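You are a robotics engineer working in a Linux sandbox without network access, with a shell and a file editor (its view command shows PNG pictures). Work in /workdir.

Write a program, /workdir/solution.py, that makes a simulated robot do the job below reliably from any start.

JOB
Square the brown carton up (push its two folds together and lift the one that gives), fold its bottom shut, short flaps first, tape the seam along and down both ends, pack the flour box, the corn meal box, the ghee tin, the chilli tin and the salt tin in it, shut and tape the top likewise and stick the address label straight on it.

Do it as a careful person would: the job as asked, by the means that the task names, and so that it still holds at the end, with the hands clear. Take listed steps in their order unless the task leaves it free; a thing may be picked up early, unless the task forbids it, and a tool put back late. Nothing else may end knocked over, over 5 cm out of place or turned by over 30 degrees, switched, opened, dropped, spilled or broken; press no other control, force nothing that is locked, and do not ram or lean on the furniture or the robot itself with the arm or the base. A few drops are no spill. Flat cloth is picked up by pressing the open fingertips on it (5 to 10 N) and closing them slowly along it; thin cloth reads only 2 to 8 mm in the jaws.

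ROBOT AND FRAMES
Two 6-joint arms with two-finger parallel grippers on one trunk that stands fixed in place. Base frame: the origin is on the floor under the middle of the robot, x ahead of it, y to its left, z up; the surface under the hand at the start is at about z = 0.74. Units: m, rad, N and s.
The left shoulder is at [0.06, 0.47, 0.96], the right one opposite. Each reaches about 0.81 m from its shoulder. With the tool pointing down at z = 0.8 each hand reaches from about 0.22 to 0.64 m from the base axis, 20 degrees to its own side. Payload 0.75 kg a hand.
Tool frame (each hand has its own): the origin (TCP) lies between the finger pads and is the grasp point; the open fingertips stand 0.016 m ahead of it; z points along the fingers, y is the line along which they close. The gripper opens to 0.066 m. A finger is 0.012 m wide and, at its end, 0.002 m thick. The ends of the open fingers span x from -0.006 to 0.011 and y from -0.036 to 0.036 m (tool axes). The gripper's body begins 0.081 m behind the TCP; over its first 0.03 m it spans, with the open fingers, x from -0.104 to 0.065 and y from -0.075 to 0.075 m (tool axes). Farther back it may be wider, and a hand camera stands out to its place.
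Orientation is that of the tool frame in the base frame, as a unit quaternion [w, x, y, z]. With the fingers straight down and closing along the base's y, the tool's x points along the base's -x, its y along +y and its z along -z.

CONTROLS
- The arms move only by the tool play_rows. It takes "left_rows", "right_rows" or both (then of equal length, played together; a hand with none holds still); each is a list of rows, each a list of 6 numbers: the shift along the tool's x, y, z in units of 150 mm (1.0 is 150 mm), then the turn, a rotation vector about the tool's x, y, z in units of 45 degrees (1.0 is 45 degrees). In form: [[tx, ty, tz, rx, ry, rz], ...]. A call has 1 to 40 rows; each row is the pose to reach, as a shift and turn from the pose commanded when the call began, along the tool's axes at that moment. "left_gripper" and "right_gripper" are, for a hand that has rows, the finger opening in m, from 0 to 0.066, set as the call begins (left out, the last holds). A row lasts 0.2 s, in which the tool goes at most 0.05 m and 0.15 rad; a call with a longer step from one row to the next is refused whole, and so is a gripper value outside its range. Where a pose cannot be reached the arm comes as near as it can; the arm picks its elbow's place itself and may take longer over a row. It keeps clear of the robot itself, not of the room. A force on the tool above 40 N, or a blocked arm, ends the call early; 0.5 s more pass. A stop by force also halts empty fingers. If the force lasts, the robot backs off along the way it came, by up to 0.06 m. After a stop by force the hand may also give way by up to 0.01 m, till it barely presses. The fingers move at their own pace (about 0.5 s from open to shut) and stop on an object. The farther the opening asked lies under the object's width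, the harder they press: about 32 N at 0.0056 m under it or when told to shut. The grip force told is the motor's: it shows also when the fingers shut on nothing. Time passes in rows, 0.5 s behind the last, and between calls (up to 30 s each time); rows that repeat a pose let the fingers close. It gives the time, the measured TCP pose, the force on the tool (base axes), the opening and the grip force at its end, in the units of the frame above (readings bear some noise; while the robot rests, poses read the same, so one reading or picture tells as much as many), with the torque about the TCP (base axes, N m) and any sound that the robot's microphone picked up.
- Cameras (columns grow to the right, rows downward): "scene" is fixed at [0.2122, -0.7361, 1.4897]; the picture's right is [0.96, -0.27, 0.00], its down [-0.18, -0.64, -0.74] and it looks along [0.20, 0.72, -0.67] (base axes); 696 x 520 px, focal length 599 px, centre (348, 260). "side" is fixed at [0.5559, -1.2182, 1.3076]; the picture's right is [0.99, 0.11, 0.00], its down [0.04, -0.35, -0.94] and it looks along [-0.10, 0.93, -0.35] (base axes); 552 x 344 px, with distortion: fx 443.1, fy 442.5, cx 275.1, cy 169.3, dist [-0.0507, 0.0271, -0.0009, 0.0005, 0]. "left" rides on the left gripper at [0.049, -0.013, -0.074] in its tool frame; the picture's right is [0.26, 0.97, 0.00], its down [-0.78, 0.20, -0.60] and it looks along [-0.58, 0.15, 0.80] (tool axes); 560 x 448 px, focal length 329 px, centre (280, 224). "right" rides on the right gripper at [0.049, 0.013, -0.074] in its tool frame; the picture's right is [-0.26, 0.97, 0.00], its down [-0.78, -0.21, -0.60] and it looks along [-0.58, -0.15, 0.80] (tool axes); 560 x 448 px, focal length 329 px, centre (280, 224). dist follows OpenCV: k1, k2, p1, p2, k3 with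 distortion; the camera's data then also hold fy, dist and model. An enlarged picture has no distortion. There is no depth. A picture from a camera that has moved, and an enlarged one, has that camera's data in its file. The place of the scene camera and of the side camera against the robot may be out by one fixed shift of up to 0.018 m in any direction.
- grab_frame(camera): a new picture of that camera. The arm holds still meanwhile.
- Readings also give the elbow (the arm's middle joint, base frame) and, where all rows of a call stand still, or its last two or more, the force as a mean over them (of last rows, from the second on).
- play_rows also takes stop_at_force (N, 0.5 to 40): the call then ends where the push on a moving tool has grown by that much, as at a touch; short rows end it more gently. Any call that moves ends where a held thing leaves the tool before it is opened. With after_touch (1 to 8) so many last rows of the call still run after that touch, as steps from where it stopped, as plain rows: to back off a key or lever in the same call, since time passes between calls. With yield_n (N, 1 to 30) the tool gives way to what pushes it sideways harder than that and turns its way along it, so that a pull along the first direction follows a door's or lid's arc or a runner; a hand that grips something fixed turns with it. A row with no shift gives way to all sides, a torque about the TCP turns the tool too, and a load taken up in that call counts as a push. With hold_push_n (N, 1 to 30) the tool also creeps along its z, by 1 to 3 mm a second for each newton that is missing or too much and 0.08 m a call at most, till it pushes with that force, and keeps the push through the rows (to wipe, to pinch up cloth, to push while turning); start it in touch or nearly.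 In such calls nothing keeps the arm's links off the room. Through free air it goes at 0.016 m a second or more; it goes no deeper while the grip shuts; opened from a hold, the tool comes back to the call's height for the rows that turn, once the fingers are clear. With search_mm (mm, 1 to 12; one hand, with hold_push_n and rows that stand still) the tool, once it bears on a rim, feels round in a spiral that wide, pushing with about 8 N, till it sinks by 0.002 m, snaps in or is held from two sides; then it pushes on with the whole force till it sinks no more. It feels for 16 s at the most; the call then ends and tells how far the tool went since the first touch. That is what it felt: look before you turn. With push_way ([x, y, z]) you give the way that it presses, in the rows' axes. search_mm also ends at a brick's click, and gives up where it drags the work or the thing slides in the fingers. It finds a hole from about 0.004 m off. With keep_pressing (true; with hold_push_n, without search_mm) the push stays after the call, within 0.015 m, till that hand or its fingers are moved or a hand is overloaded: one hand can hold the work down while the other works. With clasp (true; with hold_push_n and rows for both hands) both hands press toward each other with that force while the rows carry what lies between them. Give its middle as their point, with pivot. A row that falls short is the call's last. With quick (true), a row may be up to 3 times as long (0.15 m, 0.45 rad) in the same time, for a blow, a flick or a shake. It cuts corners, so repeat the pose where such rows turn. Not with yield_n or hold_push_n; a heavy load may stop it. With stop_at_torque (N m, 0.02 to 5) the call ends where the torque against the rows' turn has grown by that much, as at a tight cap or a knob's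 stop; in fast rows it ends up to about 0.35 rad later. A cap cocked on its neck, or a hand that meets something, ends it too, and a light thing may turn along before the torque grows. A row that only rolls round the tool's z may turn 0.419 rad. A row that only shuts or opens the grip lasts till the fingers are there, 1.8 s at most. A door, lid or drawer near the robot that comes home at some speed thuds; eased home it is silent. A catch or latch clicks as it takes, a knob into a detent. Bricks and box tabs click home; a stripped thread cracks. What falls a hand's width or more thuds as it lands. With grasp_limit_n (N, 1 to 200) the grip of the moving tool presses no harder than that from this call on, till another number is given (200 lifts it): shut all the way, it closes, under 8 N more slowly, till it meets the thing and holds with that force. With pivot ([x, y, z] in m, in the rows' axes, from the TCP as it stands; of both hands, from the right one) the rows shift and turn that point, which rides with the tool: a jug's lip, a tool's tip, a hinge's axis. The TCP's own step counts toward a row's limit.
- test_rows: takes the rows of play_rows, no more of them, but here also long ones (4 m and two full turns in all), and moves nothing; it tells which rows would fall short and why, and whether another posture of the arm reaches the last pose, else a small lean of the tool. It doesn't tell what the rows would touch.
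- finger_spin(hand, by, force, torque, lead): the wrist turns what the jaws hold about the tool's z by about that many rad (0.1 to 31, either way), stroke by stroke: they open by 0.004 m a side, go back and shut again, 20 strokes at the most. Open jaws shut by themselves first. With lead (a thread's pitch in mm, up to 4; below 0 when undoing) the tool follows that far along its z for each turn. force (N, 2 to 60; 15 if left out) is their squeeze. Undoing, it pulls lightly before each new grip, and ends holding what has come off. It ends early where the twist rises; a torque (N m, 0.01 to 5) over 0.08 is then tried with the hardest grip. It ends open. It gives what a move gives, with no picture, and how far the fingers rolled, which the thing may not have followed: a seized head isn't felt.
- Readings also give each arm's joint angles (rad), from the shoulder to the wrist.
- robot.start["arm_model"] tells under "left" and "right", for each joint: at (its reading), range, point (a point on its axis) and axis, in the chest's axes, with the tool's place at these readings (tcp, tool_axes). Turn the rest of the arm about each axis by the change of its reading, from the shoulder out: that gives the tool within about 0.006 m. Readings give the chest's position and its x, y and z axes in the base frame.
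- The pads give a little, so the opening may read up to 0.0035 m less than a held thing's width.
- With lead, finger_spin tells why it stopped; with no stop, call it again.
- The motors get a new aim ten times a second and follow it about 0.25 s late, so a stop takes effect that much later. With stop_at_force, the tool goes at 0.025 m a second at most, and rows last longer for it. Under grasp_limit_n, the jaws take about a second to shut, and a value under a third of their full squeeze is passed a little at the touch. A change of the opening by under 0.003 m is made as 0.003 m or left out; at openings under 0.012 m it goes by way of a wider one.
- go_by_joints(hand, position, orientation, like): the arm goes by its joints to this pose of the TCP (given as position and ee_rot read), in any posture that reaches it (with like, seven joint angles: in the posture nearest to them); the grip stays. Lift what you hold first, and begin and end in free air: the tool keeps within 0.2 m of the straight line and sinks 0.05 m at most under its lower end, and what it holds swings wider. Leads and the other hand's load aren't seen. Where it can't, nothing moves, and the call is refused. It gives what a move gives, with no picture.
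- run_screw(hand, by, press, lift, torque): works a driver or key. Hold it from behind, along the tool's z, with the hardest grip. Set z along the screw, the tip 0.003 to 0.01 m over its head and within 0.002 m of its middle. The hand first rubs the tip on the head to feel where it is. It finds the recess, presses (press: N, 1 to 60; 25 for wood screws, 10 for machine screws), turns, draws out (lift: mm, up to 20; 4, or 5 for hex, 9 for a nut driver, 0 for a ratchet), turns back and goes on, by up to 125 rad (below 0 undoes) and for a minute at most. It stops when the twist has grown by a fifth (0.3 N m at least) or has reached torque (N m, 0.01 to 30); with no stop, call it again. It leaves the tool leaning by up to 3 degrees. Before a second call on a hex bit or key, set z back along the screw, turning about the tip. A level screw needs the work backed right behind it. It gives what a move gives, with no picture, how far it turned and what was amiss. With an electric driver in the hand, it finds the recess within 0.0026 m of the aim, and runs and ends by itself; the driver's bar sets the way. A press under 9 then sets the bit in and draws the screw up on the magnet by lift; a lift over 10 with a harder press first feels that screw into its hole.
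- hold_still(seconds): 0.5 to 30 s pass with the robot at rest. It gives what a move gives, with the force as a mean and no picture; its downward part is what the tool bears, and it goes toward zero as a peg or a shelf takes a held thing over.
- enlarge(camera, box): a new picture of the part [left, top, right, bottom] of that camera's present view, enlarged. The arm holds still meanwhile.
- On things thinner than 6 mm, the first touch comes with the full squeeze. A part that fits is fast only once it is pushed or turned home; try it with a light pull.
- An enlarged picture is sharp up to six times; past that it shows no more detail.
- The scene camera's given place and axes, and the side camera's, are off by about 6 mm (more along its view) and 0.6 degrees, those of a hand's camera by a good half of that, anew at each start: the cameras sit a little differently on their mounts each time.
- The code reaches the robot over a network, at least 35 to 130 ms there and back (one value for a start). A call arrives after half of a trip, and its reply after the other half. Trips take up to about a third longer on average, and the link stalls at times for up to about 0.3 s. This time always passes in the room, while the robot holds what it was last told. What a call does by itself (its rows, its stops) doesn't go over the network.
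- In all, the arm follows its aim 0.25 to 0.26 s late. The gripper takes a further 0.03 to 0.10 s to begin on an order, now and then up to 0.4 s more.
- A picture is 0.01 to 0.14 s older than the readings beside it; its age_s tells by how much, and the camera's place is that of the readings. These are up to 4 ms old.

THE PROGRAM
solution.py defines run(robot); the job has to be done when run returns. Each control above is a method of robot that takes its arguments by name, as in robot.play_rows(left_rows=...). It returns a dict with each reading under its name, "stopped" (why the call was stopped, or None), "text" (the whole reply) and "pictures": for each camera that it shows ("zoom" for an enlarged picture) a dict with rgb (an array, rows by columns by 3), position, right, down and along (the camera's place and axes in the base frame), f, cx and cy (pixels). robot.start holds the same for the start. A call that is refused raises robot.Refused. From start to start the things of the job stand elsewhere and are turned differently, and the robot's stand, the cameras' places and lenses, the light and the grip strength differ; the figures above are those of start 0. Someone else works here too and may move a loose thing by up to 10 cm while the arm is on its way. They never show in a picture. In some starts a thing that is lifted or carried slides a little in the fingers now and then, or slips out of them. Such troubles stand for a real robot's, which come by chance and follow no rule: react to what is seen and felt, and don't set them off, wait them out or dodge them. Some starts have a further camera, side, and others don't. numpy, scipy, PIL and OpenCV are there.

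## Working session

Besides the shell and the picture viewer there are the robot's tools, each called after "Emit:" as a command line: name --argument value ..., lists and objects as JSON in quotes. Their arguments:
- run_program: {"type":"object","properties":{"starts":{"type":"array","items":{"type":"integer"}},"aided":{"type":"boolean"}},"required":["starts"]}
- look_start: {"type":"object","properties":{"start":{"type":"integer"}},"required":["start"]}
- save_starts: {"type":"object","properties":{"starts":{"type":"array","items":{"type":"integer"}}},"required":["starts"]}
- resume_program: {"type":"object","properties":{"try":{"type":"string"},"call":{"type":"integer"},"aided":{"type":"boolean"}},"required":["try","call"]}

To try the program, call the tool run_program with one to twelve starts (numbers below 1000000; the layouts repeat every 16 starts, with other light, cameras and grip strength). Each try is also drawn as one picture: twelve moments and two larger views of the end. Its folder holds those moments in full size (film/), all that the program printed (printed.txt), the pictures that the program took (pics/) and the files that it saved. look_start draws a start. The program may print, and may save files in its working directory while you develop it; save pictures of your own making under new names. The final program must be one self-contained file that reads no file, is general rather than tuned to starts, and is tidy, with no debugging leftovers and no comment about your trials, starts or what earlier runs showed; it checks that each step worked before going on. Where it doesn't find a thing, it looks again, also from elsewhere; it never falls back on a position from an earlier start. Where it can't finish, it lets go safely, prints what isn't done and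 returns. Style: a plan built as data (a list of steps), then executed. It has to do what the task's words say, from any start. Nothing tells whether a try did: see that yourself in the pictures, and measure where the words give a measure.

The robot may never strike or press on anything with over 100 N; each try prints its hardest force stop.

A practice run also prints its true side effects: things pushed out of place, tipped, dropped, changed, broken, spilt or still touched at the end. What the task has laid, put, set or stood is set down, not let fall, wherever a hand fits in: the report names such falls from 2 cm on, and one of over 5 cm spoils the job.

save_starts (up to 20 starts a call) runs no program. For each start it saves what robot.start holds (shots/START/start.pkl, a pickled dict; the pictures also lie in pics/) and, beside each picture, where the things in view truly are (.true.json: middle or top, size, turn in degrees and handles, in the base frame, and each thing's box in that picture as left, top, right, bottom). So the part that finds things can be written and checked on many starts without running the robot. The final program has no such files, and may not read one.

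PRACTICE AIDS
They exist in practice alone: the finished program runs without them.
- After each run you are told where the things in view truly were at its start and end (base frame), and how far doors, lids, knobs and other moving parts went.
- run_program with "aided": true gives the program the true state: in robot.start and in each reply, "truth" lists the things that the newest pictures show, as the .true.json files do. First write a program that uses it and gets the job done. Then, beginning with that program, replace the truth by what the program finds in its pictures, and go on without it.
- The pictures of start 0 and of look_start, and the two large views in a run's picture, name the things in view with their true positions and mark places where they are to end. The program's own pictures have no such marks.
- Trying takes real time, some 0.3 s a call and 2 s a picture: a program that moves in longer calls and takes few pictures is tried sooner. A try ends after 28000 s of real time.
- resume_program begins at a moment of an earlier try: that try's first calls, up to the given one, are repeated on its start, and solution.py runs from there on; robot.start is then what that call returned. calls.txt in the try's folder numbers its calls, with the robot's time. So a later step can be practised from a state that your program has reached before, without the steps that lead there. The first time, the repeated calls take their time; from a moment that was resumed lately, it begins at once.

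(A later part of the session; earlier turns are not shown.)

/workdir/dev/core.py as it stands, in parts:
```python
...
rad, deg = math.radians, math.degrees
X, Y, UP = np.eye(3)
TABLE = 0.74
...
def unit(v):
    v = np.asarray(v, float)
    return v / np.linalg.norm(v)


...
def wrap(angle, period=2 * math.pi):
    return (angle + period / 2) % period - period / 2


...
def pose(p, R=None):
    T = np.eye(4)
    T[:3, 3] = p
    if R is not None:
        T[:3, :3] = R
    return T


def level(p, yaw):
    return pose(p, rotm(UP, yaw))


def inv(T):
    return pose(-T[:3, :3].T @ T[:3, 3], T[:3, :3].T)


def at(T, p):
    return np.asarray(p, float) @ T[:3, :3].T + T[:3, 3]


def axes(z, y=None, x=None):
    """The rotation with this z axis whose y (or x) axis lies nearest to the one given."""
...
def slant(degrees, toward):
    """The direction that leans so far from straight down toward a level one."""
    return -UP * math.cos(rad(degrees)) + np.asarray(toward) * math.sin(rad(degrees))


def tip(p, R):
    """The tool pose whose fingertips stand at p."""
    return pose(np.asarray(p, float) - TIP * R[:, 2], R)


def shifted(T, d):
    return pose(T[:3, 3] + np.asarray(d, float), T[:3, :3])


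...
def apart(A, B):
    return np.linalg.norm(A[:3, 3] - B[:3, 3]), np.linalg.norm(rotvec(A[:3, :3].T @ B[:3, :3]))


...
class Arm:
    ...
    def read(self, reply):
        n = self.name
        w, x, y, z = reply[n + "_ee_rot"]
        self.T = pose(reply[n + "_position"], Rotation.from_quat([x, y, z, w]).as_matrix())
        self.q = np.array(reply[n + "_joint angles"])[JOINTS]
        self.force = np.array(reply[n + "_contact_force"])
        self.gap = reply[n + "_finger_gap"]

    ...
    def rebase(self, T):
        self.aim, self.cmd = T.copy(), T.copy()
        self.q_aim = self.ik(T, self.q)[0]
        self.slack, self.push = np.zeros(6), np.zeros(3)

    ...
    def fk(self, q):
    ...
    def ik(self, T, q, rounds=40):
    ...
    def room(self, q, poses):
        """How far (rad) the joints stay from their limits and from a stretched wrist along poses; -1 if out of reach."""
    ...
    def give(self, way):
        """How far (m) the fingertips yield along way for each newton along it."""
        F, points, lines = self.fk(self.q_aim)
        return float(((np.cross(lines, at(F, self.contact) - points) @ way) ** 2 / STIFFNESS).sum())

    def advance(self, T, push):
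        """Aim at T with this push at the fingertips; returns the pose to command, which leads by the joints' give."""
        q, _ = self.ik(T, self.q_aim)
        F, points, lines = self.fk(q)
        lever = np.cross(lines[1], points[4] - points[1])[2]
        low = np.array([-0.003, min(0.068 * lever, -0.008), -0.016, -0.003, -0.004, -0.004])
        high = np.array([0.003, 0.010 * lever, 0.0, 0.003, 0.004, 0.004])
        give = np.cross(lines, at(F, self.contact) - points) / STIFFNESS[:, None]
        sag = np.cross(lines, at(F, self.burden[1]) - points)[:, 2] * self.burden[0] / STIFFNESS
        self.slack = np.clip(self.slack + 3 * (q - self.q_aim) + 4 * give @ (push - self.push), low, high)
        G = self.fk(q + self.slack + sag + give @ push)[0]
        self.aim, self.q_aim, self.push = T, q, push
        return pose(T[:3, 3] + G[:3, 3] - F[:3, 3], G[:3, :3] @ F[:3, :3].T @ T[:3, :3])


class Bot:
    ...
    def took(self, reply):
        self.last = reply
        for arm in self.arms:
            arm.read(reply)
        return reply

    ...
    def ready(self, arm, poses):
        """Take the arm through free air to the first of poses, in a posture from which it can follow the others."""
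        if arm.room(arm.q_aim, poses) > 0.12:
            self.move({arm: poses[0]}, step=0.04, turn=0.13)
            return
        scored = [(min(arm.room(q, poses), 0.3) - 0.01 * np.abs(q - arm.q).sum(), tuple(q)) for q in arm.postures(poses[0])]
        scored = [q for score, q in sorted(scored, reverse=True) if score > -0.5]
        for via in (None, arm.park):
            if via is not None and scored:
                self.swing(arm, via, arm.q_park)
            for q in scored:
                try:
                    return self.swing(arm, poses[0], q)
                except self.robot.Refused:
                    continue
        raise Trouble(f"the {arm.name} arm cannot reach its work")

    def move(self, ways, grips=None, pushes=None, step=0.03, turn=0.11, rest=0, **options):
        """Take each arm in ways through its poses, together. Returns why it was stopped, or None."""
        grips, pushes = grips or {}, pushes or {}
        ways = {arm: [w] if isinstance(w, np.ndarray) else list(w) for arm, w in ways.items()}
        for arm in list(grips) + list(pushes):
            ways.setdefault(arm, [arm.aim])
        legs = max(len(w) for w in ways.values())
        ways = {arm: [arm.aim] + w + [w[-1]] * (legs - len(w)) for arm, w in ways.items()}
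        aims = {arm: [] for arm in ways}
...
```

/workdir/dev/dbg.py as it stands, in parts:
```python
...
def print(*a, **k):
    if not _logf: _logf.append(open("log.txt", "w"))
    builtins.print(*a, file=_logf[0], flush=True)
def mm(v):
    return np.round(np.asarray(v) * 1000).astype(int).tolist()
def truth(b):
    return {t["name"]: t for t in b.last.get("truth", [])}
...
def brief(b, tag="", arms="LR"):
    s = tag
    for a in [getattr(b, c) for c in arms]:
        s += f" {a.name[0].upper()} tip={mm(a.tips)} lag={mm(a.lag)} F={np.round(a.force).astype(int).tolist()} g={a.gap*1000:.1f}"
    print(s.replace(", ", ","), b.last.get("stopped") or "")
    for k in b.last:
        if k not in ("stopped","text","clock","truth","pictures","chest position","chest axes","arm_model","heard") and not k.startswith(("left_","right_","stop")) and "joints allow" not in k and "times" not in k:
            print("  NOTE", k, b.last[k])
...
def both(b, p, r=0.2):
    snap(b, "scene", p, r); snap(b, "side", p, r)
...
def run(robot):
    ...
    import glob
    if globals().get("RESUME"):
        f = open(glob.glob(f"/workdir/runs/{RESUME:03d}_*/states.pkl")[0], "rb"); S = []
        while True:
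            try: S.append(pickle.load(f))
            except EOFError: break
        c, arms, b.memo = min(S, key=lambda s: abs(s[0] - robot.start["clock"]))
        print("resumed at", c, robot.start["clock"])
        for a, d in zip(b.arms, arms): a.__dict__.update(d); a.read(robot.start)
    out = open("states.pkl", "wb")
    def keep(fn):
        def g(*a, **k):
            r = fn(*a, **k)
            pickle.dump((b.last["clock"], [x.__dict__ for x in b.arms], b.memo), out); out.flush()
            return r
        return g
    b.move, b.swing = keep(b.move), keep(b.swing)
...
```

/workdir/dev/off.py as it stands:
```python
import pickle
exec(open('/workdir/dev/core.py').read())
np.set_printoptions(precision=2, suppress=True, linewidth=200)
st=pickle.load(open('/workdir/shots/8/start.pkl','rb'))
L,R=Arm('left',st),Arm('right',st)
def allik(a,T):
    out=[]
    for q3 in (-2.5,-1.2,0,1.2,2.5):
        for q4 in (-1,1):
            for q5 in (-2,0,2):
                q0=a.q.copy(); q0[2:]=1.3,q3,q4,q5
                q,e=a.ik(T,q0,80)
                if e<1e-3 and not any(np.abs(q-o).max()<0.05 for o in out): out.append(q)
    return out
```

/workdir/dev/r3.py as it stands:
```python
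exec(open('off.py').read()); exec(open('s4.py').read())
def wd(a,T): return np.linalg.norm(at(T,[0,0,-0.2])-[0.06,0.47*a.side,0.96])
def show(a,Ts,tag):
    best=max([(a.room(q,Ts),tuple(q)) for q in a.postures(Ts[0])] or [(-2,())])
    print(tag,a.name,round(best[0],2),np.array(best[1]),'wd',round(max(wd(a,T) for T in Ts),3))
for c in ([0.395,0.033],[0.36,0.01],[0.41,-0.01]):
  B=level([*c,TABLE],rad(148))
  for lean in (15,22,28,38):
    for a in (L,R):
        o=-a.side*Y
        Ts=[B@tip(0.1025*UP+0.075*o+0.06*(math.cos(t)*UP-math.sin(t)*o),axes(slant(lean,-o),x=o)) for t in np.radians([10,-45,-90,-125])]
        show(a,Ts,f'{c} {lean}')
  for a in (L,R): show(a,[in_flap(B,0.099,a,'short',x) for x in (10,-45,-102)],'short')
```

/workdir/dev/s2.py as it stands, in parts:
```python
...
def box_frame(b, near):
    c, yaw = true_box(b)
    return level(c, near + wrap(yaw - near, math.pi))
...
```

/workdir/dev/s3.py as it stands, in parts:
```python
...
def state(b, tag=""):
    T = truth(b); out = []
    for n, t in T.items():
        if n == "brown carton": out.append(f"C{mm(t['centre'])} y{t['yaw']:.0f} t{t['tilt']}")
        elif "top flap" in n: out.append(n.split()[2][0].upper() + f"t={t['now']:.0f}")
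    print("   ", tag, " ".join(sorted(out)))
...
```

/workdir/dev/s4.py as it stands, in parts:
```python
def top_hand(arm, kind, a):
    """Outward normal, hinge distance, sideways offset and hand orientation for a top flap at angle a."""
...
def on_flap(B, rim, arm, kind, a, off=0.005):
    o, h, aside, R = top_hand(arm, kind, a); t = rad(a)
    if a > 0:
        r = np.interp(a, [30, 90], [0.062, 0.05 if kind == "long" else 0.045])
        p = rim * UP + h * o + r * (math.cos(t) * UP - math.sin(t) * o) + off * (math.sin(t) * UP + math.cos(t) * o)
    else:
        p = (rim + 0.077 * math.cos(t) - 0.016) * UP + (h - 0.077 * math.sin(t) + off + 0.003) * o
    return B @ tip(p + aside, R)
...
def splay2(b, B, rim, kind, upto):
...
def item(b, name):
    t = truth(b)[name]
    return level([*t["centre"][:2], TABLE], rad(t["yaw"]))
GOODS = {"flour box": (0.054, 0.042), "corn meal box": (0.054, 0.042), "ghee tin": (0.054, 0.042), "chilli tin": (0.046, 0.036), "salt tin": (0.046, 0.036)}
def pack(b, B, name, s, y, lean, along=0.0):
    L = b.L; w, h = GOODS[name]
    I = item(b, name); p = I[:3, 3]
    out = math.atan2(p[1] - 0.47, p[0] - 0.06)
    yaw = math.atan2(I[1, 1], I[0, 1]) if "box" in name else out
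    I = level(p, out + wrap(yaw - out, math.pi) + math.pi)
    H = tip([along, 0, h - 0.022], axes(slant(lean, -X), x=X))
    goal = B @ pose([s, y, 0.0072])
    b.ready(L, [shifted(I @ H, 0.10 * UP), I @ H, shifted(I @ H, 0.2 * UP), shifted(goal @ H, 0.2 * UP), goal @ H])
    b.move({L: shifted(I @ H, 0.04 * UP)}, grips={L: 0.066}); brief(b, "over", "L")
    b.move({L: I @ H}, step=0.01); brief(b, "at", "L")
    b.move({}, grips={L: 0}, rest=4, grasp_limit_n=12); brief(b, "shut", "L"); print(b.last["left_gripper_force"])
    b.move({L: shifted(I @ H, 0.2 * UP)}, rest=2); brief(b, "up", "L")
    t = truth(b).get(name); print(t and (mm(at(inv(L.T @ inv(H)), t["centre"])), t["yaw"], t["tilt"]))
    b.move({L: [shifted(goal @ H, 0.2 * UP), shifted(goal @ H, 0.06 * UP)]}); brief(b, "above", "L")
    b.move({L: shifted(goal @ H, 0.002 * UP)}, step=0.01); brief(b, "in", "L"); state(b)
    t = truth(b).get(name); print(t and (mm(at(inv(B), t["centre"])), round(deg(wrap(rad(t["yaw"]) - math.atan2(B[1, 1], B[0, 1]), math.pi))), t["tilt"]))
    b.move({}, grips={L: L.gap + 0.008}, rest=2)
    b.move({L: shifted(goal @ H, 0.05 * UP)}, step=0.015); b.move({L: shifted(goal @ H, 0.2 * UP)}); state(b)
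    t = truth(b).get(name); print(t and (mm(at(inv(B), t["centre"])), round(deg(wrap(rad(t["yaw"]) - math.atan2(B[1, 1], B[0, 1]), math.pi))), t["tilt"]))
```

View /tmp/m.png

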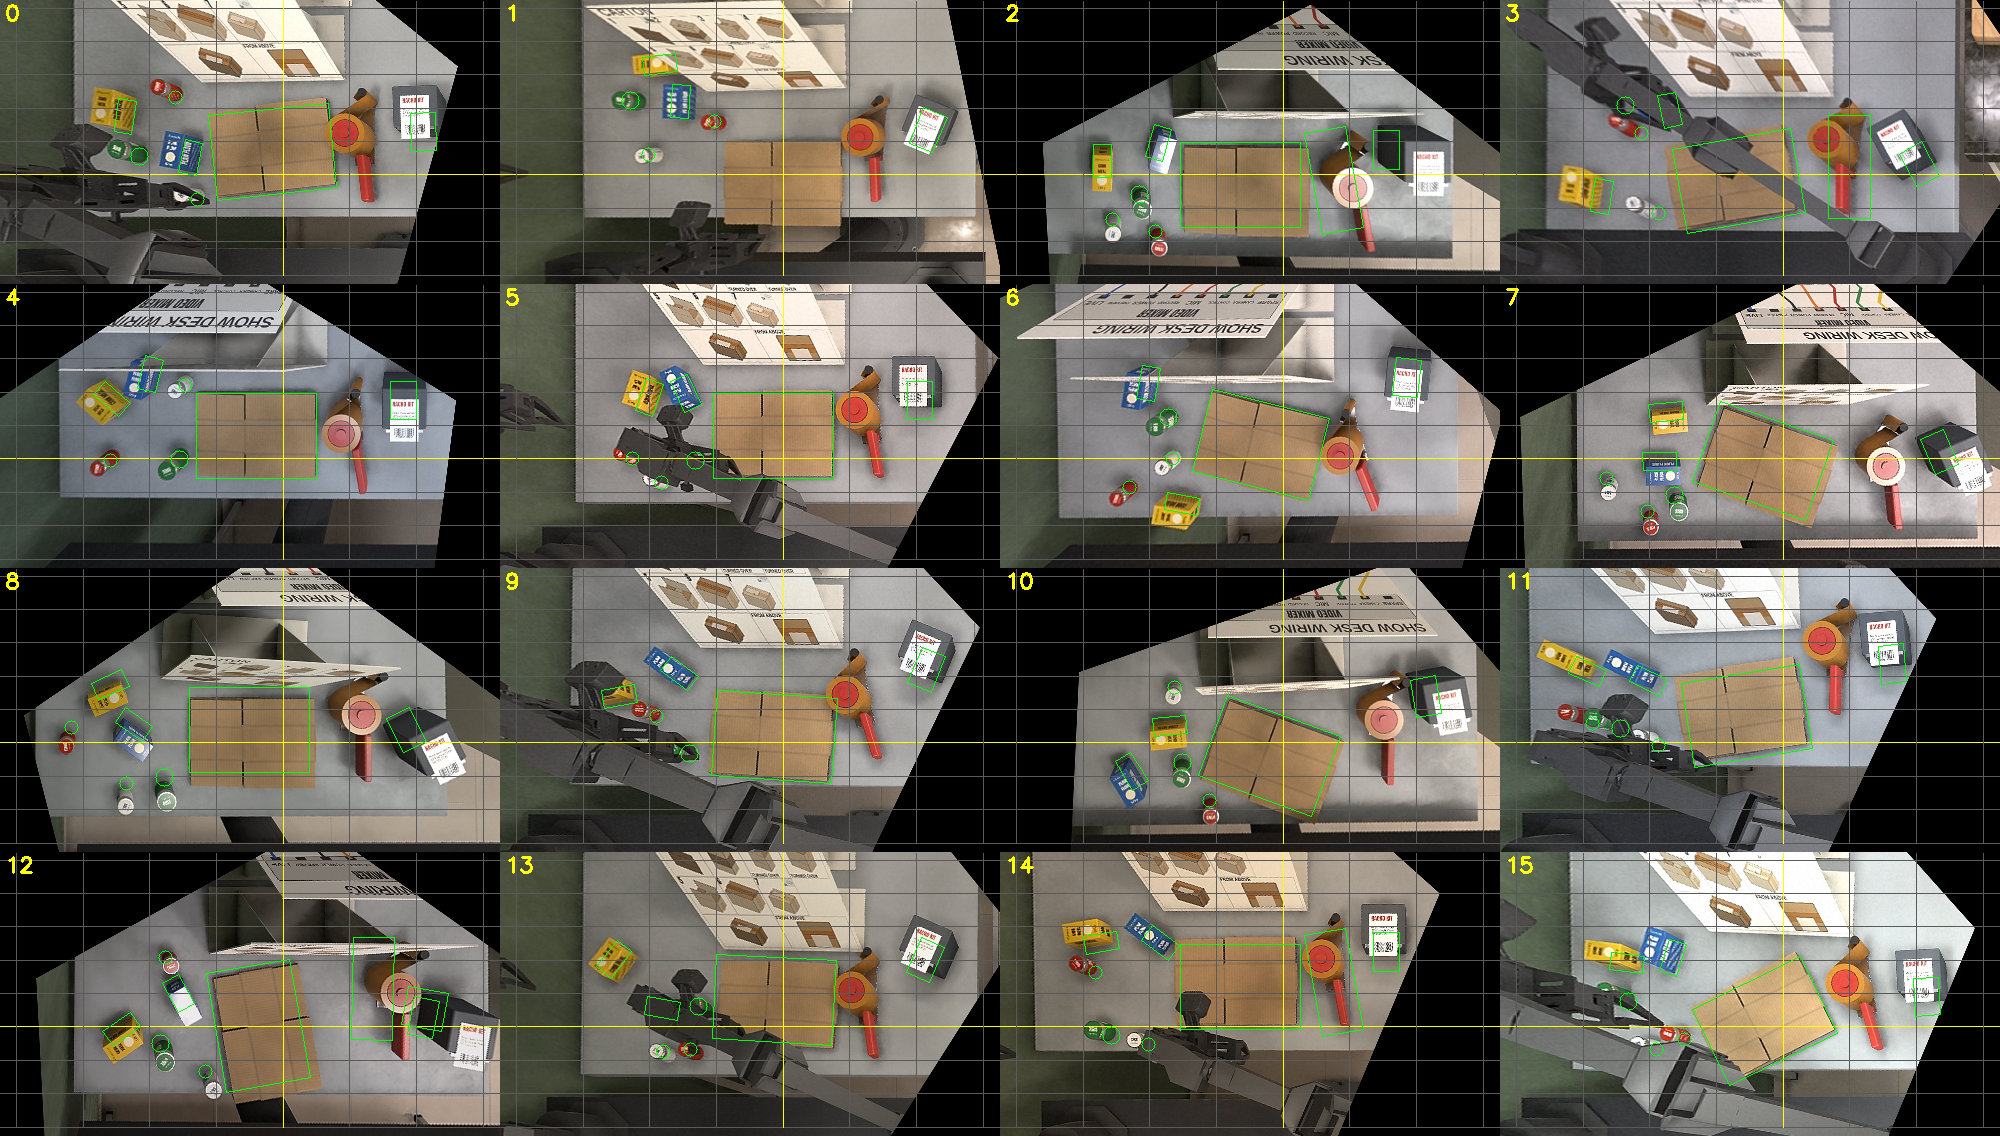

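```bash
cd /workdir/dev; rm /tmp/m.png; cat mont.py | head -30; python3 mont.py l -c 2 -s 0.9 333_zoom.png 335_zoom.png
```

```text
#!/usr/bin/env python3
"""mont.py RUN [-c cols] [-s scale] ids...  -> /tmp/m.png ; ids are picture numbers or ranges a-b, or f (film)"""
import sys, glob, cv2, numpy as np, os
a = sys.argv[1:]
run = a.pop(0)
runs = sorted(glob.glob('/workdir/runs/*'))
d = runs[-1] if run == 'l' else runs[int(run)] if run.startswith('-') else glob.glob(f'/workdir/runs/{int(run):03d}_*')[0]
cols, s, out = 2, 1.0, '/tmp/m.png'
while a and a[0] in ('-c', '-s', '-o'):
    k, v = a.pop(0), a.pop(0)
    if k == '-c': cols = int(v)
    elif k == '-s': s = float(v)
    else: out = v
fs = []
for x in a or ['1-999']:
    if x == 'f': fs += sorted(glob.glob(d + '/film/*.png')); continue
    if not x[0].isdigit(): fs += sorted(glob.glob(d + '/' + x)); continue
    lo, hi = (x.split('-') + [x])[:2] if '-' in x else (x, x)
    for i in range(int(lo), int(hi) + 1):
        fs += sorted(glob.glob(f'{d}/pics/{i:03d}_*.png'))
ims = []
for f in fs:
    im = cv2.imread(f)
    if s != 1: im = cv2.resize(im, None, fx=s, fy=s, interpolation=cv2.INTER_AREA)
    cv2.putText(im, os.path.basename(f)[:-4], (4, 16), 0, 0.55, (0, 255, 255), 2)
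    ims.append(im)
H, W = max(i.shape[0] for i in ims), max(i.shape[1] for i in ims)
M = np.zeros((H * ((len(ims) + cols - 1) // cols), W * min(cols, len(ims)), 3), np.uint8)
for k, im in enumerate(ims):
    M[k // cols * H:k // cols * H + im.shape[0], k % cols * W:k % cols * W + im.shape[1]] = imTraceback (most recent call last):
  File "/workdir/dev/mont.py", line 19, in <module>
    for i in range(int(lo), int(hi) + 1):
                   ~~~^^^^
ValueError: invalid literal for int() with base 10: '333_zoom.png'
```

```bash
cd /workdir/dev; python3 mont.py l -c 2 -s 0.9 333 335
```

```text
/workdir/runs/061_start8 2 (468, 1252, 3)
```

View /tmp/m.png

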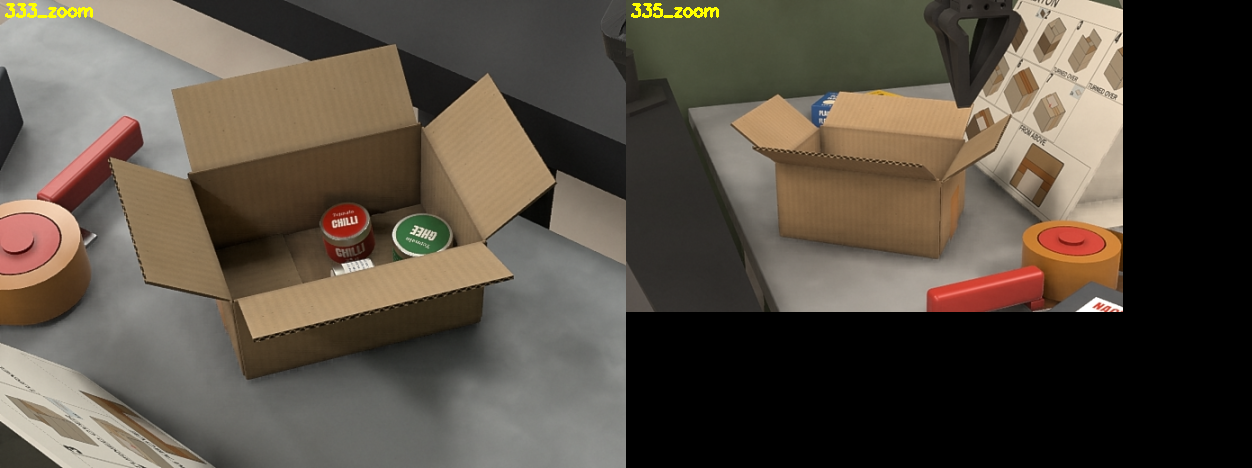

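```bash
cd /workdir/dev; grep -n "left_gripper\|grasp_limit" /workdir/runs/061*/calls.txt | sed -n 1,3p | cut -c1-200; sed -n '222,232p' /workdir/runs/061*/calls.txt | cut -c1-160
python3 - <<'E'
s=open('core.py').read()
s=s.replace("self.slack, self.push = np.zeros(6), np.zeros(3)","self.slack, self.push, self.trim = np.zeros(6), np.zeros(3), np.zeros(3)")
s=s.replace("""        q, _ = self.ik(T, self.q_aim)
        F, points, lines = self.fk(q)
        lever""","""        q, _ = self.ik(shifted(T, self.trim), self.q_aim)
        F, points, lines = self.fk(q)
        lever""")
s=s.replace("return pose(T[:3, 3] + G[:3, 3] - F[:3, 3],","return pose(T[:3, 3] + self.trim + G[:3, 3] - F[:3, 3],")
s=s.replace("""        if arm.room(arm.q_aim, poses) > 0.12:""","""        arm.trim = np.zeros(3)
        if arm.room(arm.q_aim, poses) > 0.12:""")
s=s.replace("""    def move(self, ways""","""    def settle(self, *arms):
        \"\"\"Make up, in the moves that follow, for how far these hands rest from their aims in free air.\"\"\"
        for arm in arms:
            arm.trim = np.clip(arm.trim + arm.lag, -0.02, 0.02)

    def move(self, ways""")
open('core.py','w').write(s)
s=open('dbg.py').read()
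s=s.replace("a.__dict__.update(d); a.read","a.__dict__.update(d); a.read")
open('dbg.py','w').write(s)
s=open('s4.py').read()
s=s[:s.index("def pack(")]+'''
def pack(b, name, s, y, z, turn, lean):
    L = b.L; w, h = GOODS[name]
    H = tip([0, 0, h - 0.019], axes(slant(lean, -X), x=X))
    def frame():
        I = item(b, name); p = I[:3, 3]
        out = math.atan2(p[1] - 0.47, p[0] - 0.06)
        yaw = math.atan2(I[1, 1], I[0, 1]) if "box" in name else out
        return level(p, out + wrap(yaw - out, math.pi) + math.pi)
    for attempt in range(3):
        I = frame()
        b.ready(L, [shifted(I @ H, 0.10 * UP), I @ H, shifted(I @ H, 0.2 * UP)])
        b.move({L: shifted(I @ H, 0.045 * UP)}, grips={L: 0.066})
        if apart(I, frame())[0] > 0.004: print("moved"); continue
        b.settle(L)
        b.move({L: I @ H}, step=0.01); brief(b, "at", "L")
        b.move({}, grips={L: 0}, rest=4, grasp_limit_n=15); brief(b, "shut", "L"); print(b.last["left_gripper_force"])
        b.move({L: shifted(I @ H, 0.03 * UP)}, step=0.01)
        if not b.last["stopped"]: b.move({L: shifted(I @ H, 0.2 * UP)})
        brief(b, "up", "L")
        if L.gap > w - 0.005 and not b.last["stopped"]: break
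        b.took(b.robot.hold_still(seconds=1)); print(truth(b).get(name))
    t = truth(b).get(name); print(t and (mm(at(inv(L.T @ inv(H)), t["centre"])), t["yaw"], t["tilt"]))
    B = box_frame(b, rad(150))
    goal = B @ level([s, y, z], rad(turn))
    L.trim = np.zeros(3)
    print("room", L.room(L.q_aim, [shifted(goal @ H, 0.2 * UP), goal @ H]))
    b.move({L: [shifted(goal @ H, 0.2 * UP), shifted(goal @ H, (0.12 - z) * UP)]}); b.settle(L)
    b.move({L: shifted(goal @ H, 0.004 * UP)}, step=0.012); brief(b, "in", "L"); state(b)
    t = truth(b).get(name); print(t and (mm(at(inv(B), t["centre"])), round(deg(wrap(rad(t["yaw"]) - math.atan2(B[1, 1], B[0, 1]), math.pi))), t["tilt"]))
    b.move({}, grips={L: L.gap + 0.009}, rest=2)
    b.move({L: shifted(goal @ H, 0.05 * UP)}, step=0.015); b.move({L: shifted(goal @ H, 0.2 * UP)}); state(b)
    t = truth(b).get(name); print(t and (mm(at(inv(B), t["centre"])), round(deg(wrap(rad(t["yaw"]) - math.atan2(B[1, 1], B[0, 1]), math.pi))), t["tilt"]))
'''
open('s4.py','w').write(s)
E
cat > e25.py <<'E'
RESUME = 53
def main(b):
    for a in b.arms: a.trim = np.zeros(3)
    b.took(b.robot.hold_still(seconds=0.5))
    B = box_frame(b, rad(150))
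    splay2(b, B, 0.1025, "long", -102)
    B = box_frame(b, rad(150))
    splay2(b, B, 0.099, "short", -102)
    b.move({b.R: b.R.park, b.L: b.L.park})
    for a in (("ghee tin", -0.058, 0.031, 0.0072, -40, 15), ("chilli tin", -0.058, -0.035, 0.0072, 40, 15), ("salt tin", -0.008, 0, 0.0072, 0, 15), ("flour box", 0.053, 0, 0.0072, 90, 0), ("corn meal box", 0.053, 0, 0.0492, 90, 0)):
        print("==", a[0]); pack(b, *a)
    b.move({b.L: b.L.park}); both(b, at(B, 0.1 * UP), 0.2)
E
./mk.sh core.py dbg.py s1.py s2.py s3.py s4.py e25.py
```

```text
222 423.0 s play_rows
223 424.0 s play_rows
224 424.9 s play_rows
225 427.8 s play_rows
226 432.6 s play_rows
227 434.8 s play_rows
228 435.8 s play_rows
229 437.4 s play_rows
230 441.8 s play_rows
231 444.4 s play_rows
232 449.0 s play_rows
```

Emit:
resume_program --try "053_start8" --call 194 --aided true

```text
start 8: the program ran to its end; ended at 466 s after 51 calls; force stops 0; side effects: kit chilli is still touched; picture: runs/062_start8/film.png
truly, at the start (base frame, m): brown carton middle [0.438, 0.176, 0.742], turned -90.0 degrees; flour box middle [0.456, 0.448, 0.761], turned -35.0 degrees; brown carton inside top [0.394, 0.176, 0.818], turned -90.0 degrees; corn meal box middle [0.575, 0.519, 0.761], turned 24.0 degrees; ghee tin middle [0.298, 0.356, 0.761], turned -72.0 degrees; chilli tin middle [0.446, 0.635, 0.758], turned -171.0 degrees; salt tin middle [0.28, 0.47, 0.758], turned 159.0 degrees; address label middle [0.438, -0.37, 0.815], turned -64.0 degrees; brown carton back bottom flap middle [0.35, 0.026, 0.751], turned to 0.0 degrees (shut 90.0, open 0.0); brown carton right bottom flap middle [0.354, -0.004, 0.744], turned to -0.0 degrees (shut 90.0, open 0.0); brown carton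 front bottom flap middle [0.349, 0.176, 0.742], turned to 0.0 degrees (shut 90.0, open 0.0); brown carton back wall middle [0.439, 0.026, 0.751], turned to 178.0 degrees (shut 90.0, open 0.0); brown carton left bottom flap middle [0.353, 0.206, 0.748], turned to 0.0 degrees (shut 90.0, open 0.0); brown carton right wall middle [0.439, -0.004, 0.744], turned to 2.0 degrees (shut 90.0, open 0.0); brown carton left wall middle [0.438, 0.206, 0.748], turned to 2.0 degrees (shut 90.0, open 0.0); brown carton back top flap middle [0.527, 0.026, 0.751], turned to 0.0 degrees (shut 90.0, open 0.0)
truly, at the end (base frame, m): brown carton middle [0.341, -0.022, 0.792], turned 138.0 degrees; flour box middle [0.456, 0.448, 0.761], turned -35.0 degrees; corn meal box middle [0.575, 0.519, 0.761], turned 24.0 degrees; ghee tin middle [0.417, -0.02, 0.768], turned -128.0 degrees; chilli tin middle [0.448, 0.631, 0.957], turned -168.0 degrees; salt tin middle [0.28, 0.47, 0.758], turned 159.0 degrees; address label middle [0.438, -0.37, 0.815], turned -64.0 degrees; label feeder middle [0.461, -0.359, 0.777], turned -64.0 degrees; brown carton front top flap middle [0.321, -0.045, 0.866], turned to -52.4 degrees (shut 90.0, open 0.0); brown carton left top flap middle [0.493, -0.053, 0.862], turned to -52.5 degrees (shut 90.0, open 0.0); red tape gun middle [0.506, -0.176, 0.769], turned 3.0 degrees; brown carton left wall middle [0.47, -0.034, 0.792], turned to 87.8 degrees (shut 90.0, open 0.0); brown carton left bottom flap middle [0.441, -0.01, 0.746], turned to 89.9 degrees (shut 90.0, open 0.0); brown carton front bottom flap middle [0.367, 0.006, 0.742], turned to 90.2 degrees (shut 90.0, open 0.0)
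truly, parts that move: brown carton back bottom flap turns from 90 (shut) to 0 (open) degrees: 0 at the start, 0 to 90.3 on the way, 90.2 at the end; brown carton right bottom flap turns from 90 (shut) to 0 (open) degrees: -0 at the start, -0 to 90 on the way, 89.9 at the end; brown carton front bottom flap turns from 90 (shut) to 0 (open) degrees: 0 at the start, 0 to 90.3 on the way, 90.2 at the end; brown carton back wall turns from 90 (shut) to 0 (open) degrees: 178 at the start, 92.2 to 178 on the way, 92.2 at the end; brown carton left bottom flap turns from 90 (shut) to 0 (open) degrees: 0 at the start, 0 to 90 on the way, 89.9 at the end; brown carton right wall turns from 90 (shut) to 0 (open) degrees: 2 at the start, 2 to 87.8 on the way, 87.8 at the end; brown carton left wall turns from 90 (shut) to 0 (open) degrees: 2 at the start, 2 to 87.8 on the way, 87.8 at the end; brown carton back top flap turns from 90 (shut) to 0 (open) degrees: 0 at the start, -114.3 to 0 on the way, -58.3 at the end
EXC n.py", line 492, in box_frame
    c, yaw = true_box(b)
             ~~~~~~~~^^^
  File "solution.py", line 638, in true_box
    t = g(" inside"); return np.array([t["top"][0], t["top"][1], TABLE]), yaw
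                                       ~^^^^^^^
TypeError: 'NoneType' object is not subscriptable
```

```bash
cd /workdir/dev; ./lg 140 | sed -n '/off/p;/==/,$p'
```

```text
    off Bt=-58 C[348, -25, 792] y140 t90 Ft=-53 Lt=-1 Rt=1
    off Bt=-58 C[346, -21, 792] y139 t90 Ft=-52 Lt=-52 Rt=-53
== ghee tin
moved
moved
at L tip=[391,339,761] lag=[0,0,2] F=[3,-2,4] g=66.0 
shut L tip=[391,340,760] lag=[0,-1,3] F=[3,-1,6] g=53.3 
12.8
up L tip=[389,342,959] lag=[2,-3,4] F=[1,0,-7] g=53.3 
([-1, -3, 23], -71.0, 2)
room 0.2685574891271165
in L tip=[418,-20,773] lag=[-1,-2,1] F=[1,-1,4] g=53.0 
     C[346, -21, 792] y139 t90 Ft=-52 Lt=-52
([-56, 27, 29], 3, 2)
     Bt=-58 C[341, -22, 792] y138 t90 Ft=-52 Lt=-52 Rt=-53
([-56, 29, 28], 3, 0)
== chilli tin
at L tip=[448,632,756] lag=[-2,3,1] F=[1,1,4] g=66.0 
shut L tip=[449,632,756] lag=[-3,3,1] F=[0,0,6] g=45.0 
14.7
up L tip=[449,632,954] lag=[-3,3,3] F=[1,0,-8] g=45.0 
([1, 0, 20], -168.0, 1)
Traceback (most recent call last):
  File "solution.py", line 399, in run
    main(b)
    ~~~~^^^
  File "solution.py", line 720, in main
    print("==", a[0]); pack(b, *a)
                       ~~~~^^^^^^^
  File "solution.py", line 700, in pack
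    B = box_frame(b, rad(150))
  File "solution.py", line 492, in box_frame
    c, yaw = true_box(b)
             ~~~~~~~~^^^
  File "solution.py", line 638, in true_box
    t = g(" inside"); return np.array([t["top"][0], t["top"][1], TABLE]), yaw
                                       ~^^^^^^^
TypeError: 'NoneType' object is not subscriptable
```

```bash
cd /workdir/dev; grep -a "'name'" /workdir/runs/053*/log.txt | cut -c1-420 | head -8
```

```text
{'name': 'brown carton', 'centre': [0.354, -0.033, 0.792], 'size': [0.21, 0.101, 0.004], 'yaw': 145.0, 'tilt': 90, 'foot_top_z': [0.742, 0.843]}
{'name': 'brown carton inside', 'top': [0.398, 0.03, 0.748], 'size': [0.198, 0.138], 'yaw': 145.0}
{'name': 'brown carton left top flap', 'centre': [0.484, -0.03, 0.877], 'handles': [[0.485, -0.03, 0.907]], 'moves': 'turns', 'axis': [-0.54, -0.84, 0.0], 'pivot': [0.483, -0.029, 0.839], 'now': -1.5, 'shut_open': [90.0, 0.0]}
{'name': 'brown carton front top flap', 'centre': [0.354, -0.033, 0.881], 'handles': [[0.354, -0.033, 0.911]], 'moves': 'turns', 'axis': [-0.82, 0.57, 0.0], 'pivot': [0.354, -0.033, 0.843], 'now': -0.2, 'shut_open': [90.0, 0.0]}
{'name': 'brown carton left wall', 'centre': [0.483, -0.029, 0.792], 'moves': 'turns', 'axis': [0.0, 0.0, -1.0], 'pivot': [0.522, 0.035, 0.792], 'now': 87.8, 'shut_open': [90.0, 0.0]}
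{'name': 'brown carton back top flap', 'centre': [0.437, 0.095, 0.881], 'handles': [[0.436, 0.095, 0.911]], 'moves': 'turns', 'axis': [0.82, -0.57, 0.0], 'pivot': [0.437, 0.096, 0.843], 'now': 1.3, 'shut_open': [90.0, 0.0]}
{'name': 'brown carton right top flap', 'centre': [0.309, 0.092, 0.877], 'handles': [[0.309, 0.092, 0.907]], 'moves': 'turns', 'axis': [0.54, 0.84, 0.0], 'pivot': [0.308, 0.092, 0.839], 'now': 1.2, 'shut_open': [90.0, 0.0]}
{'name': 'brown carton front bottom flap', 'centre': [0.376, -0.002, 0.742], 'handles': [[0.421, 0.003, 0.742]], 'moves': 'turns', 'axis': [0.82, -0.57, 0.0], 'pivot': [0.354, -0.033, 0.742], 'now': 90.3, 'shut_open': [90.0, 0.0]}
```

```bash
cd /workdir/dev; cat >> s4.py <<'E'
def true_box(b):
    cs, ys = [], []
    for n, t in truth(b).items():
        if "carton" in n and "flap" in n and abs(t["axis"][2]) < 0.3:
            p, a = np.array(t["pivot"]), unit(t["axis"])
            lo = 0.866 if b.memo.get("inverted") else 0.79
            inward = np.cross(a, UP if p[2] > lo else -UP); short = "left" in n or "right" in n
            cs.append(p + (0.105 if short else 0.075) * inward)
            if not short: ys.append(math.atan2(a[1], a[0]))
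    if "brown carton" in truth(b): ys = [rad(truth(b)["brown carton"]["yaw"])]
    if not cs or not ys: return b.memo["box"]
    c = np.mean(cs, 0); c[2] = TABLE
    b.memo["box"] = c, ys[0]
    return c, ys[0]
E
./mk.sh core.py dbg.py s1.py s2.py s3.py s4.py e25.py
```

```text
(no output)
```

Emit:
resume_program --try "053_start8" --call 194 --aided true

```text
start 8: the program ran to its end; ended at 552 s after 94 calls; force stops 0; side effects: none; picture: runs/063_start8/film.png
truly, at the start (base frame, m): brown carton middle [0.438, 0.176, 0.742], turned -90.0 degrees; flour box middle [0.456, 0.448, 0.761], turned -35.0 degrees; brown carton inside top [0.394, 0.176, 0.818], turned -90.0 degrees; corn meal box middle [0.575, 0.519, 0.761], turned 24.0 degrees; ghee tin middle [0.298, 0.356, 0.761], turned -72.0 degrees; chilli tin middle [0.446, 0.635, 0.758], turned -171.0 degrees; salt tin middle [0.28, 0.47, 0.758], turned 159.0 degrees; address label middle [0.438, -0.37, 0.815], turned -64.0 degrees; brown carton back bottom flap middle [0.35, 0.026, 0.751], turned to 0.0 degrees (shut 90.0, open 0.0); brown carton right bottom flap middle [0.354, -0.004, 0.744], turned to -0.0 degrees (shut 90.0, open 0.0); brown carton front bottom flap middle [0.349, 0.176, 0.742], turned to 0.0 degrees (shut 90.0, open 0.0); brown carton back wall middle [0.439, 0.026, 0.751], turned to 178.0 degrees (shut 90.0, open 0.0); brown carton left bottom flap middle [0.353, 0.206, 0.748], turned to 0.0 degrees (shut 90.0, open 0.0); brown carton right wall middle [0.439, -0.004, 0.744], turned to 2.0 degrees (shut 90.0, open 0.0); brown carton left wall middle [0.438, 0.206, 0.748], turned to 2.0 degrees (shut 90.0, open 0.0); brown carton back top flap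 middle [0.527, 0.026, 0.751], turned to 0.0 degrees (shut 90.0, open 0.0)
truly, at the end (base frame, m): brown carton middle [0.339, -0.018, 0.792], turned 138.0 degrees; flour box middle [0.357, 0.08, 0.768], turned -42.0 degrees; corn meal box middle [0.352, 0.077, 0.81], turned 137.0 degrees; ghee tin middle [0.411, -0.015, 0.768], turned -134.0 degrees; chilli tin middle [0.46, 0.022, 0.765], turned 166.0 degrees; salt tin middle [0.4, 0.042, 0.762], turned 115.0 degrees; address label middle [0.438, -0.37, 0.815], turned -64.0 degrees; brown carton right top flap middle [0.287, 0.132, 0.862], turned to -52.3 degrees (shut 90.0, open 0.0); label feeder middle [0.461, -0.359, 0.777], turned -64.0 degrees; brown carton back top flap middle [0.46, 0.123, 0.863], turned to -58.2 degrees (shut 90.0, open 0.0); brown carton right wall middle [0.31, 0.113, 0.792], turned to 87.8 degrees (shut 90.0, open 0.0); brown carton front top flap middle [0.318, -0.04, 0.866], turned to -52.4 degrees (shut 90.0, open 0.0); brown carton back wall middle [0.438, 0.099, 0.792], turned to 92.2 degrees (shut 90.0, open 0.0); brown carton left top flap middle [0.491, -0.051, 0.863], turned to -52.1 degrees (shut 90.0, open 0.0); red tape gun middle [0.506, -0.176, 0.769], turned 3.0 degrees; brown carton right bottom flap middle [0.339, 0.088, 0.746], turned to 89.9 degrees (shut 90.0, open 0.0)
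truly, parts that move: brown carton back bottom flap turns from 90 (shut) to 0 (open) degrees: 0 at the start, 0 to 90.3 on the way, 90.2 at the end; brown carton right bottom flap turns from 90 (shut) to 0 (open) degrees: -0 at the start, -0 to 90 on the way, 89.9 at the end; brown carton front bottom flap turns from 90 (shut) to 0 (open) degrees: 0 at the start, 0 to 90.3 on the way, 90.2 at the end; brown carton back wall turns from 90 (shut) to 0 (open) degrees: 178 at the start, 92.2 to 178 on the way, 92.2 at the end; brown carton left bottom flap turns from 90 (shut) to 0 (open) degrees: 0 at the start, 0 to 90 on the way, 89.9 at the end; brown carton right wall turns from 90 (shut) to 0 (open) degrees: 2 at the start, 2 to 87.8 on the way, 87.8 at the end; brown carton left wall turns from 90 (shut) to 0 (open) degrees: 2 at the start, 2 to 87.8 on the way, 87.8 at the end; brown carton back top flap turns from 90 (shut) to 0 (open) degrees: 0 at the start, -113.6 to 0 on the way, -58.2 at the end
```

```bash
cd /workdir/dev; ./lg 140 | sed -n '/== chilli/,$p'; tail -1 /workdir/runs/063*/calls.txt
```

```text
== chilli tin
at L tip=[448,633,756] lag=[-2,2,1] F=[1,0,3] g=66.0 
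shut L tip=[447,633,755] lag=[-1,2,2] F=[0,0,4] g=45.0 
14.2
up L tip=[448,633,955] lag=[-2,2,2] F=[0,1,-7] g=45.0 
([0, 1, 20], -168.0, 1)
room 0.24284228042422362
in L tip=[460,21,777] lag=[-2,0,-9] F=[2,-4,4] g=45.0 
     Bt=-58 C[342, -22, 792] y138 t90 Ft=-52 Lt=-52
([-62, -40, 40], -61, 3)
     Bt=-58 C[344, -20, 792] y139 t90 Ft=-52 Lt=-52 Rt=-52
([-61, -41, 25], -61, 0)
== salt tin
at L tip=[282,468,757] lag=[-2,2,0] F=[4,0,5] g=65.7 
shut L tip=[282,468,756] lag=[-2,2,1] F=[1,0,7] g=45.0 
14.4
up L tip=[279,469,954] lag=[1,1,3] F=[0,-1,-7] g=45.0 
([1, -4, 19], 161.0, 2)
room 0.4756162132435646
in L tip=[399,36,767] lag=[-1,-1,1] F=[2,-3,3] g=45.0 
     Bt=-58 C[344, -20, 792] y139 t90 Ft=-52
([-6, -4, 27], 70, 2)
     Bt=-58 C[344, -20, 792] y139 t90 Ft=-52 Lt=-52 Rt=-52
([-6, -6, 22], 72, 0)
== flour box
at L tip=[455,448,762] lag=[1,0,1] F=[2,0,5] g=66.0 
shut L tip=[454,448,760] lag=[2,0,3] F=[2,0,4] g=53.0 
14.4
up L tip=[454,449,960] lag=[2,-1,3] F=[1,-1,-8] g=53.0 
([-3, -1, 24], -34.0, 1)
room 0.5162767480365192
in L tip=[354,74,773] lag=[-2,1,1] F=[1,-4,3] g=53.0 
     Bt=-58 C[344, -20, 792] y139 t90 Ft=-52 Rt=-52
([51, -7, 31], -90, 2)
     Bt=-58 C[339, -18, 792] y138 t90 Ft=-52 Lt=-52 Rt=-52
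([53, -6, 28], 89, 0)
== corn meal box
at L tip=[576,515,763] lag=[-1,4,0] F=[0,0,3] g=66.0 
shut L tip=[575,516,762] lag=[0,3,1] F=[-5,0,4] g=53.0 
14.0
up L tip=[576,516,961] lag=[-1,3,2] F=[1,0,-8] g=53.0 
([4, 0, 23], 26.0, 0)
room 0.5309904534717504
in L tip=[351,76,818] lag=[-2,-1,-2] F=[1,-2,5] g=53.0 
     Bt=-58 C[339, -18, 792] y138 t90 Ft=-52 Rt=-52
([53, -4, 74], -90, 5)
     Bt=-58 C[339, -18, 792] y138 t90 Ft=-52 Lt=-52 Rt=-52
([53, -4, 70], 89, 0)
288 551.5 s enlarge
```

```bash
cd /workdir/dev; cat >> s4.py <<'E'
def presser(B, rim, s, z, lean=53, off=20, y=-0.012):
    return B @ tip([s, y, rim + z], axes(slant(lean, -X * math.cos(rad(off)) + Y * math.sin(rad(off))), x=Y * math.cos(rad(off)) + X * math.sin(rad(off))))
E
cat > r4.py <<'E'
exec(open('r3.py').read().split('for c in')[0])
for c in ([0.39,0.04,138],[0.36,0.01,150],[0.41,-0.01,150]):
  B=level([*c[:2],TABLE],rad(c[2]))
  for off in (0,15,25,35): show(L,[presser(B,0.099,-0.065,z,53,off) for z in (0.1,0.04,-0.005)],f'{c} {off}')
  for k in ('long','short'):
    for a in (L,R): show(a,[on_flap(B,0.1,a,k,x) for x in (-58,-12,20,60,92)],k)
E
python3 r4.py
```

```text
[0.39, 0.04, 138] 0 left 0.16 [ 0.93  0.4   1.67  2.33 -0.22 -0.65] wd 0.448
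[0.39, 0.04, 138] 15 left 0.13 [0.83 0.4  1.68 0.73 0.2  0.75] wd 0.447
[0.39, 0.04, 138] 25 left 0.32 [0.76 0.42 1.64 1.03 0.38 0.32] wd 0.455
[0.39, 0.04, 138] 35 left 0.5 [0.71 0.47 1.56 1.08 0.57 0.15] wd 0.47
long left 0.57 [ 0.63  0.6   1.29 -0.    1.25 -1.67] wd 0.524
long right 0.59 [0.98 0.45 1.55 0.   1.14 0.14] wd 0.528
short left 0.65 [ 0.99  0.14  2.03 -0.03  0.89 -1.29] wd 0.427
short right 0.47 [ 0.64  0.75  1.07  0.21  0.97 -0.26] wd 0.55
[0.36, 0.01, 150] 0 left 0.43 [ 1.08  0.44  1.6   2.07 -0.5  -0.2 ] wd 0.462
[0.36, 0.01, 150] 15 left 0.16 [ 0.98  0.4   1.68  2.33 -0.22 -0.65] wd 0.446
[0.36, 0.01, 150] 25 left -1.0 [0.91 0.39 1.69 0.27 0.14 1.27] wd 0.444
[0.36, 0.01, 150] 35 left 0.23 [0.84 0.4  1.67 0.96 0.28 0.45] wd 0.449
long left 0.65 [ 0.74  0.48  1.49 -0.    1.17 -1.36] wd 0.506
long right 0.51 [ 0.92  0.34  1.72 -0.    1.08 -0.12] wd 0.495
short left 0.77 [ 1.21  0.22  1.91 -0.07  0.94 -0.85] wd 0.445
short right 0.46 [ 0.63  0.76  1.05  0.29  1.03 -0.51] wd 0.552
[0.41, -0.01, 150] 0 left 0.39 [ 1.01  0.58  1.37  2.25 -0.5  -0.44] wd 0.504
[0.41, -0.01, 150] 15 left 0.11 [ 0.92  0.53  1.45  2.72 -0.26 -1.08] wd 0.491
[0.41, -0.01, 150] 25 left 0.08 [0.86 0.53 1.45 0.34 0.25 1.17] wd 0.49
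[0.41, -0.01, 150] 35 left 0.27 [0.79 0.55 1.42 0.79 0.39 0.61] wd 0.497
long left 0.49 [ 0.7   0.66  1.19 -0.    1.3  -1.39] wd 0.553
long right 0.56 [ 0.81  0.39  1.64 -0.    1.11 -0.24] wd 0.51
short left 0.66 [ 1.11  0.33  1.75 -0.06  0.99 -0.95] wd 0.486
short right 0.31 [ 0.55  0.91  0.77  0.29  1.18 -0.55] wd 0.582
```

```bash
cd /workdir/dev; cat >> s4.py <<'E'
def follow(b, stages, pose_of, normal_of, most=14, arms=None, f=None):
    arms = arms or b.arms
    f = f or {arm: 0.0 for arm in arms}
    for a, more in stages:
        n = {arm: normal_of(arm, a) for arm in arms}
        b.move({arm: pose_of(arm, a) for arm in arms}, pushes={arm: (f[arm] + more) * n[arm] for arm in arms}, step=0.012)
        if b.last["stopped"]: break
        for arm in arms: f[arm] = np.clip(f[arm] + more + 0.8 * (arm.lag @ n[arm]) / arm.give(n[arm]), 0, most)
        print(a, [f"{f[arm]:.1f} {mm(arm.lag)}" for arm in arms], end=""); state(b)
    return f
def shut_top(b):
    L, R = b.L, b.R
    B = box_frame(b, rad(150)); rim = 0.099
    def normal(kind):
        return lambda arm, a: B[:3, :3] @ -(math.cos(rad(max(a, 0))) * top_hand(arm, kind, 0)[0] + math.sin(rad(max(a, 0))) * UP)
    P = lambda arm, a, off=0.005: on_flap(B, rim, arm, "short", a, off)
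    for arm in b.arms: b.ready(arm, [shifted(P(arm, -53, 0.025), 0.06 * UP)] + [P(arm, a) for a in (-53, 0, 45, 95)])
    b.move({arm: P(arm, -53, 0.025) for arm in b.arms}, grips={L: 0, R: 0})
    follow(b, ((-50, 0), (-36, 1), (-22, 1), (-8, 1), (4, 0), (16, 0), (28, 0), (40, 0), (52, 0), (64, 0), (77, 0), (90, 0), (97, 0)), P, normal("short"))
    b.move({arm: [P(arm, 80), P(arm, 50, 0.015), shifted(P(arm, 40, 0.02), 0.08 * UP)] for arm in b.arms}, step=0.02); state(b, "off")
    B = box_frame(b, rad(150))
    Q = lambda arm, a, off=0.005: on_flap(B, 0.1025, arm, "long", a, off)
    b.move({R: shifted(Q(R, -58, 0.03), 0.12 * UP)})
    b.ready(R, [shifted(Q(R, -58, 0.025), 0.06 * UP)] + [Q(R, a) for a in (-58, 0, 45, 90)])
    off = deg(math.atan2(B[1, 0], B[0, 0])) - 152
    H = lambda s, z: presser(B, rim, s, z, 53, off, -0.03)
    b.ready(L, [H(-0.07, 0.1), H(-0.07, 0.04), H(-0.06, 0)])
    b.move({L: H(-0.07, 0.045)}); b.settle(L)
    for s, z, f in ((-0.07, 0.03, 3), (-0.064, 0.015, 6), (-0.06, 0.004, 9), (-0.06, -0.002, 11)):
        b.move({L: H(s, z)}, pushes={L: -f * UP}, step=0.01); brief(b, "press", "L"); state(b)
    both(b, at(B, rim * UP), 0.18)
    b.move({R: Q(R, -58, 0.025)}, grips={R: 0.04})
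    f = follow(b, ((-50, 0), (-36, 1), (-22, 1), (-8, 1), (4, 0), (14, 0), (24, 0), (33, 0)), Q, normal("long"), arms=[R])
    both(b, at(B, rim * UP), 0.18)
    b.move({L: [shifted(H(-0.06, 0.02), -0.01 * B[:3, 1]), shifted(H(-0.05, 0.12), -0.04 * B[:3, 1])]}, step=0.015); state(b, "left off")
    follow(b, ((45, 0), (60, 0), (75, 0), (90, 0)), Q, normal("long"), arms=[R], f=f)
    b.move({}, pushes={R: -12 * UP})
    b.ready(L, [shifted(Q(L, -58, 0.025), 0.06 * UP)] + [Q(L, a) for a in (-58, 0, 45, 90)])
    b.move({L: Q(L, -58, 0.025)}, grips={L: 0.04})
    follow(b, ((-50, 0), (-36, 1), (-22, 1), (-8, 1), (4, 0), (16, 0), (28, 0), (40, 0), (52, 0), (64, 0), (77, 0), (90, 0), (90, 0)), Q, normal("long"), arms=[L])
    both(b, at(B, rim * UP), 0.18)
    b.move({arm: [Q(arm, 60), Q(arm, 30, 0.02), shifted(Q(arm, 20, 0.035), 0.05 * UP)] for arm in b.arms}, step=0.02); state(b, "off")
E
cat > e26.py <<'E'
RESUME = 63
def main(b):
    b.took(b.robot.hold_still(seconds=0.5))
    shut_top(b)
E
./mk.sh core.py dbg.py s1.py s2.py s3.py s4.py e26.py; tail -6 /workdir/runs/063*/calls.txt
```

```text
283 548.8 s play_rows
284 551.2 s play_rows
285 551.2 s grab_frame
286 551.3 s enlarge
287 551.4 s grab_frame
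288 551.5 s enlarge
```

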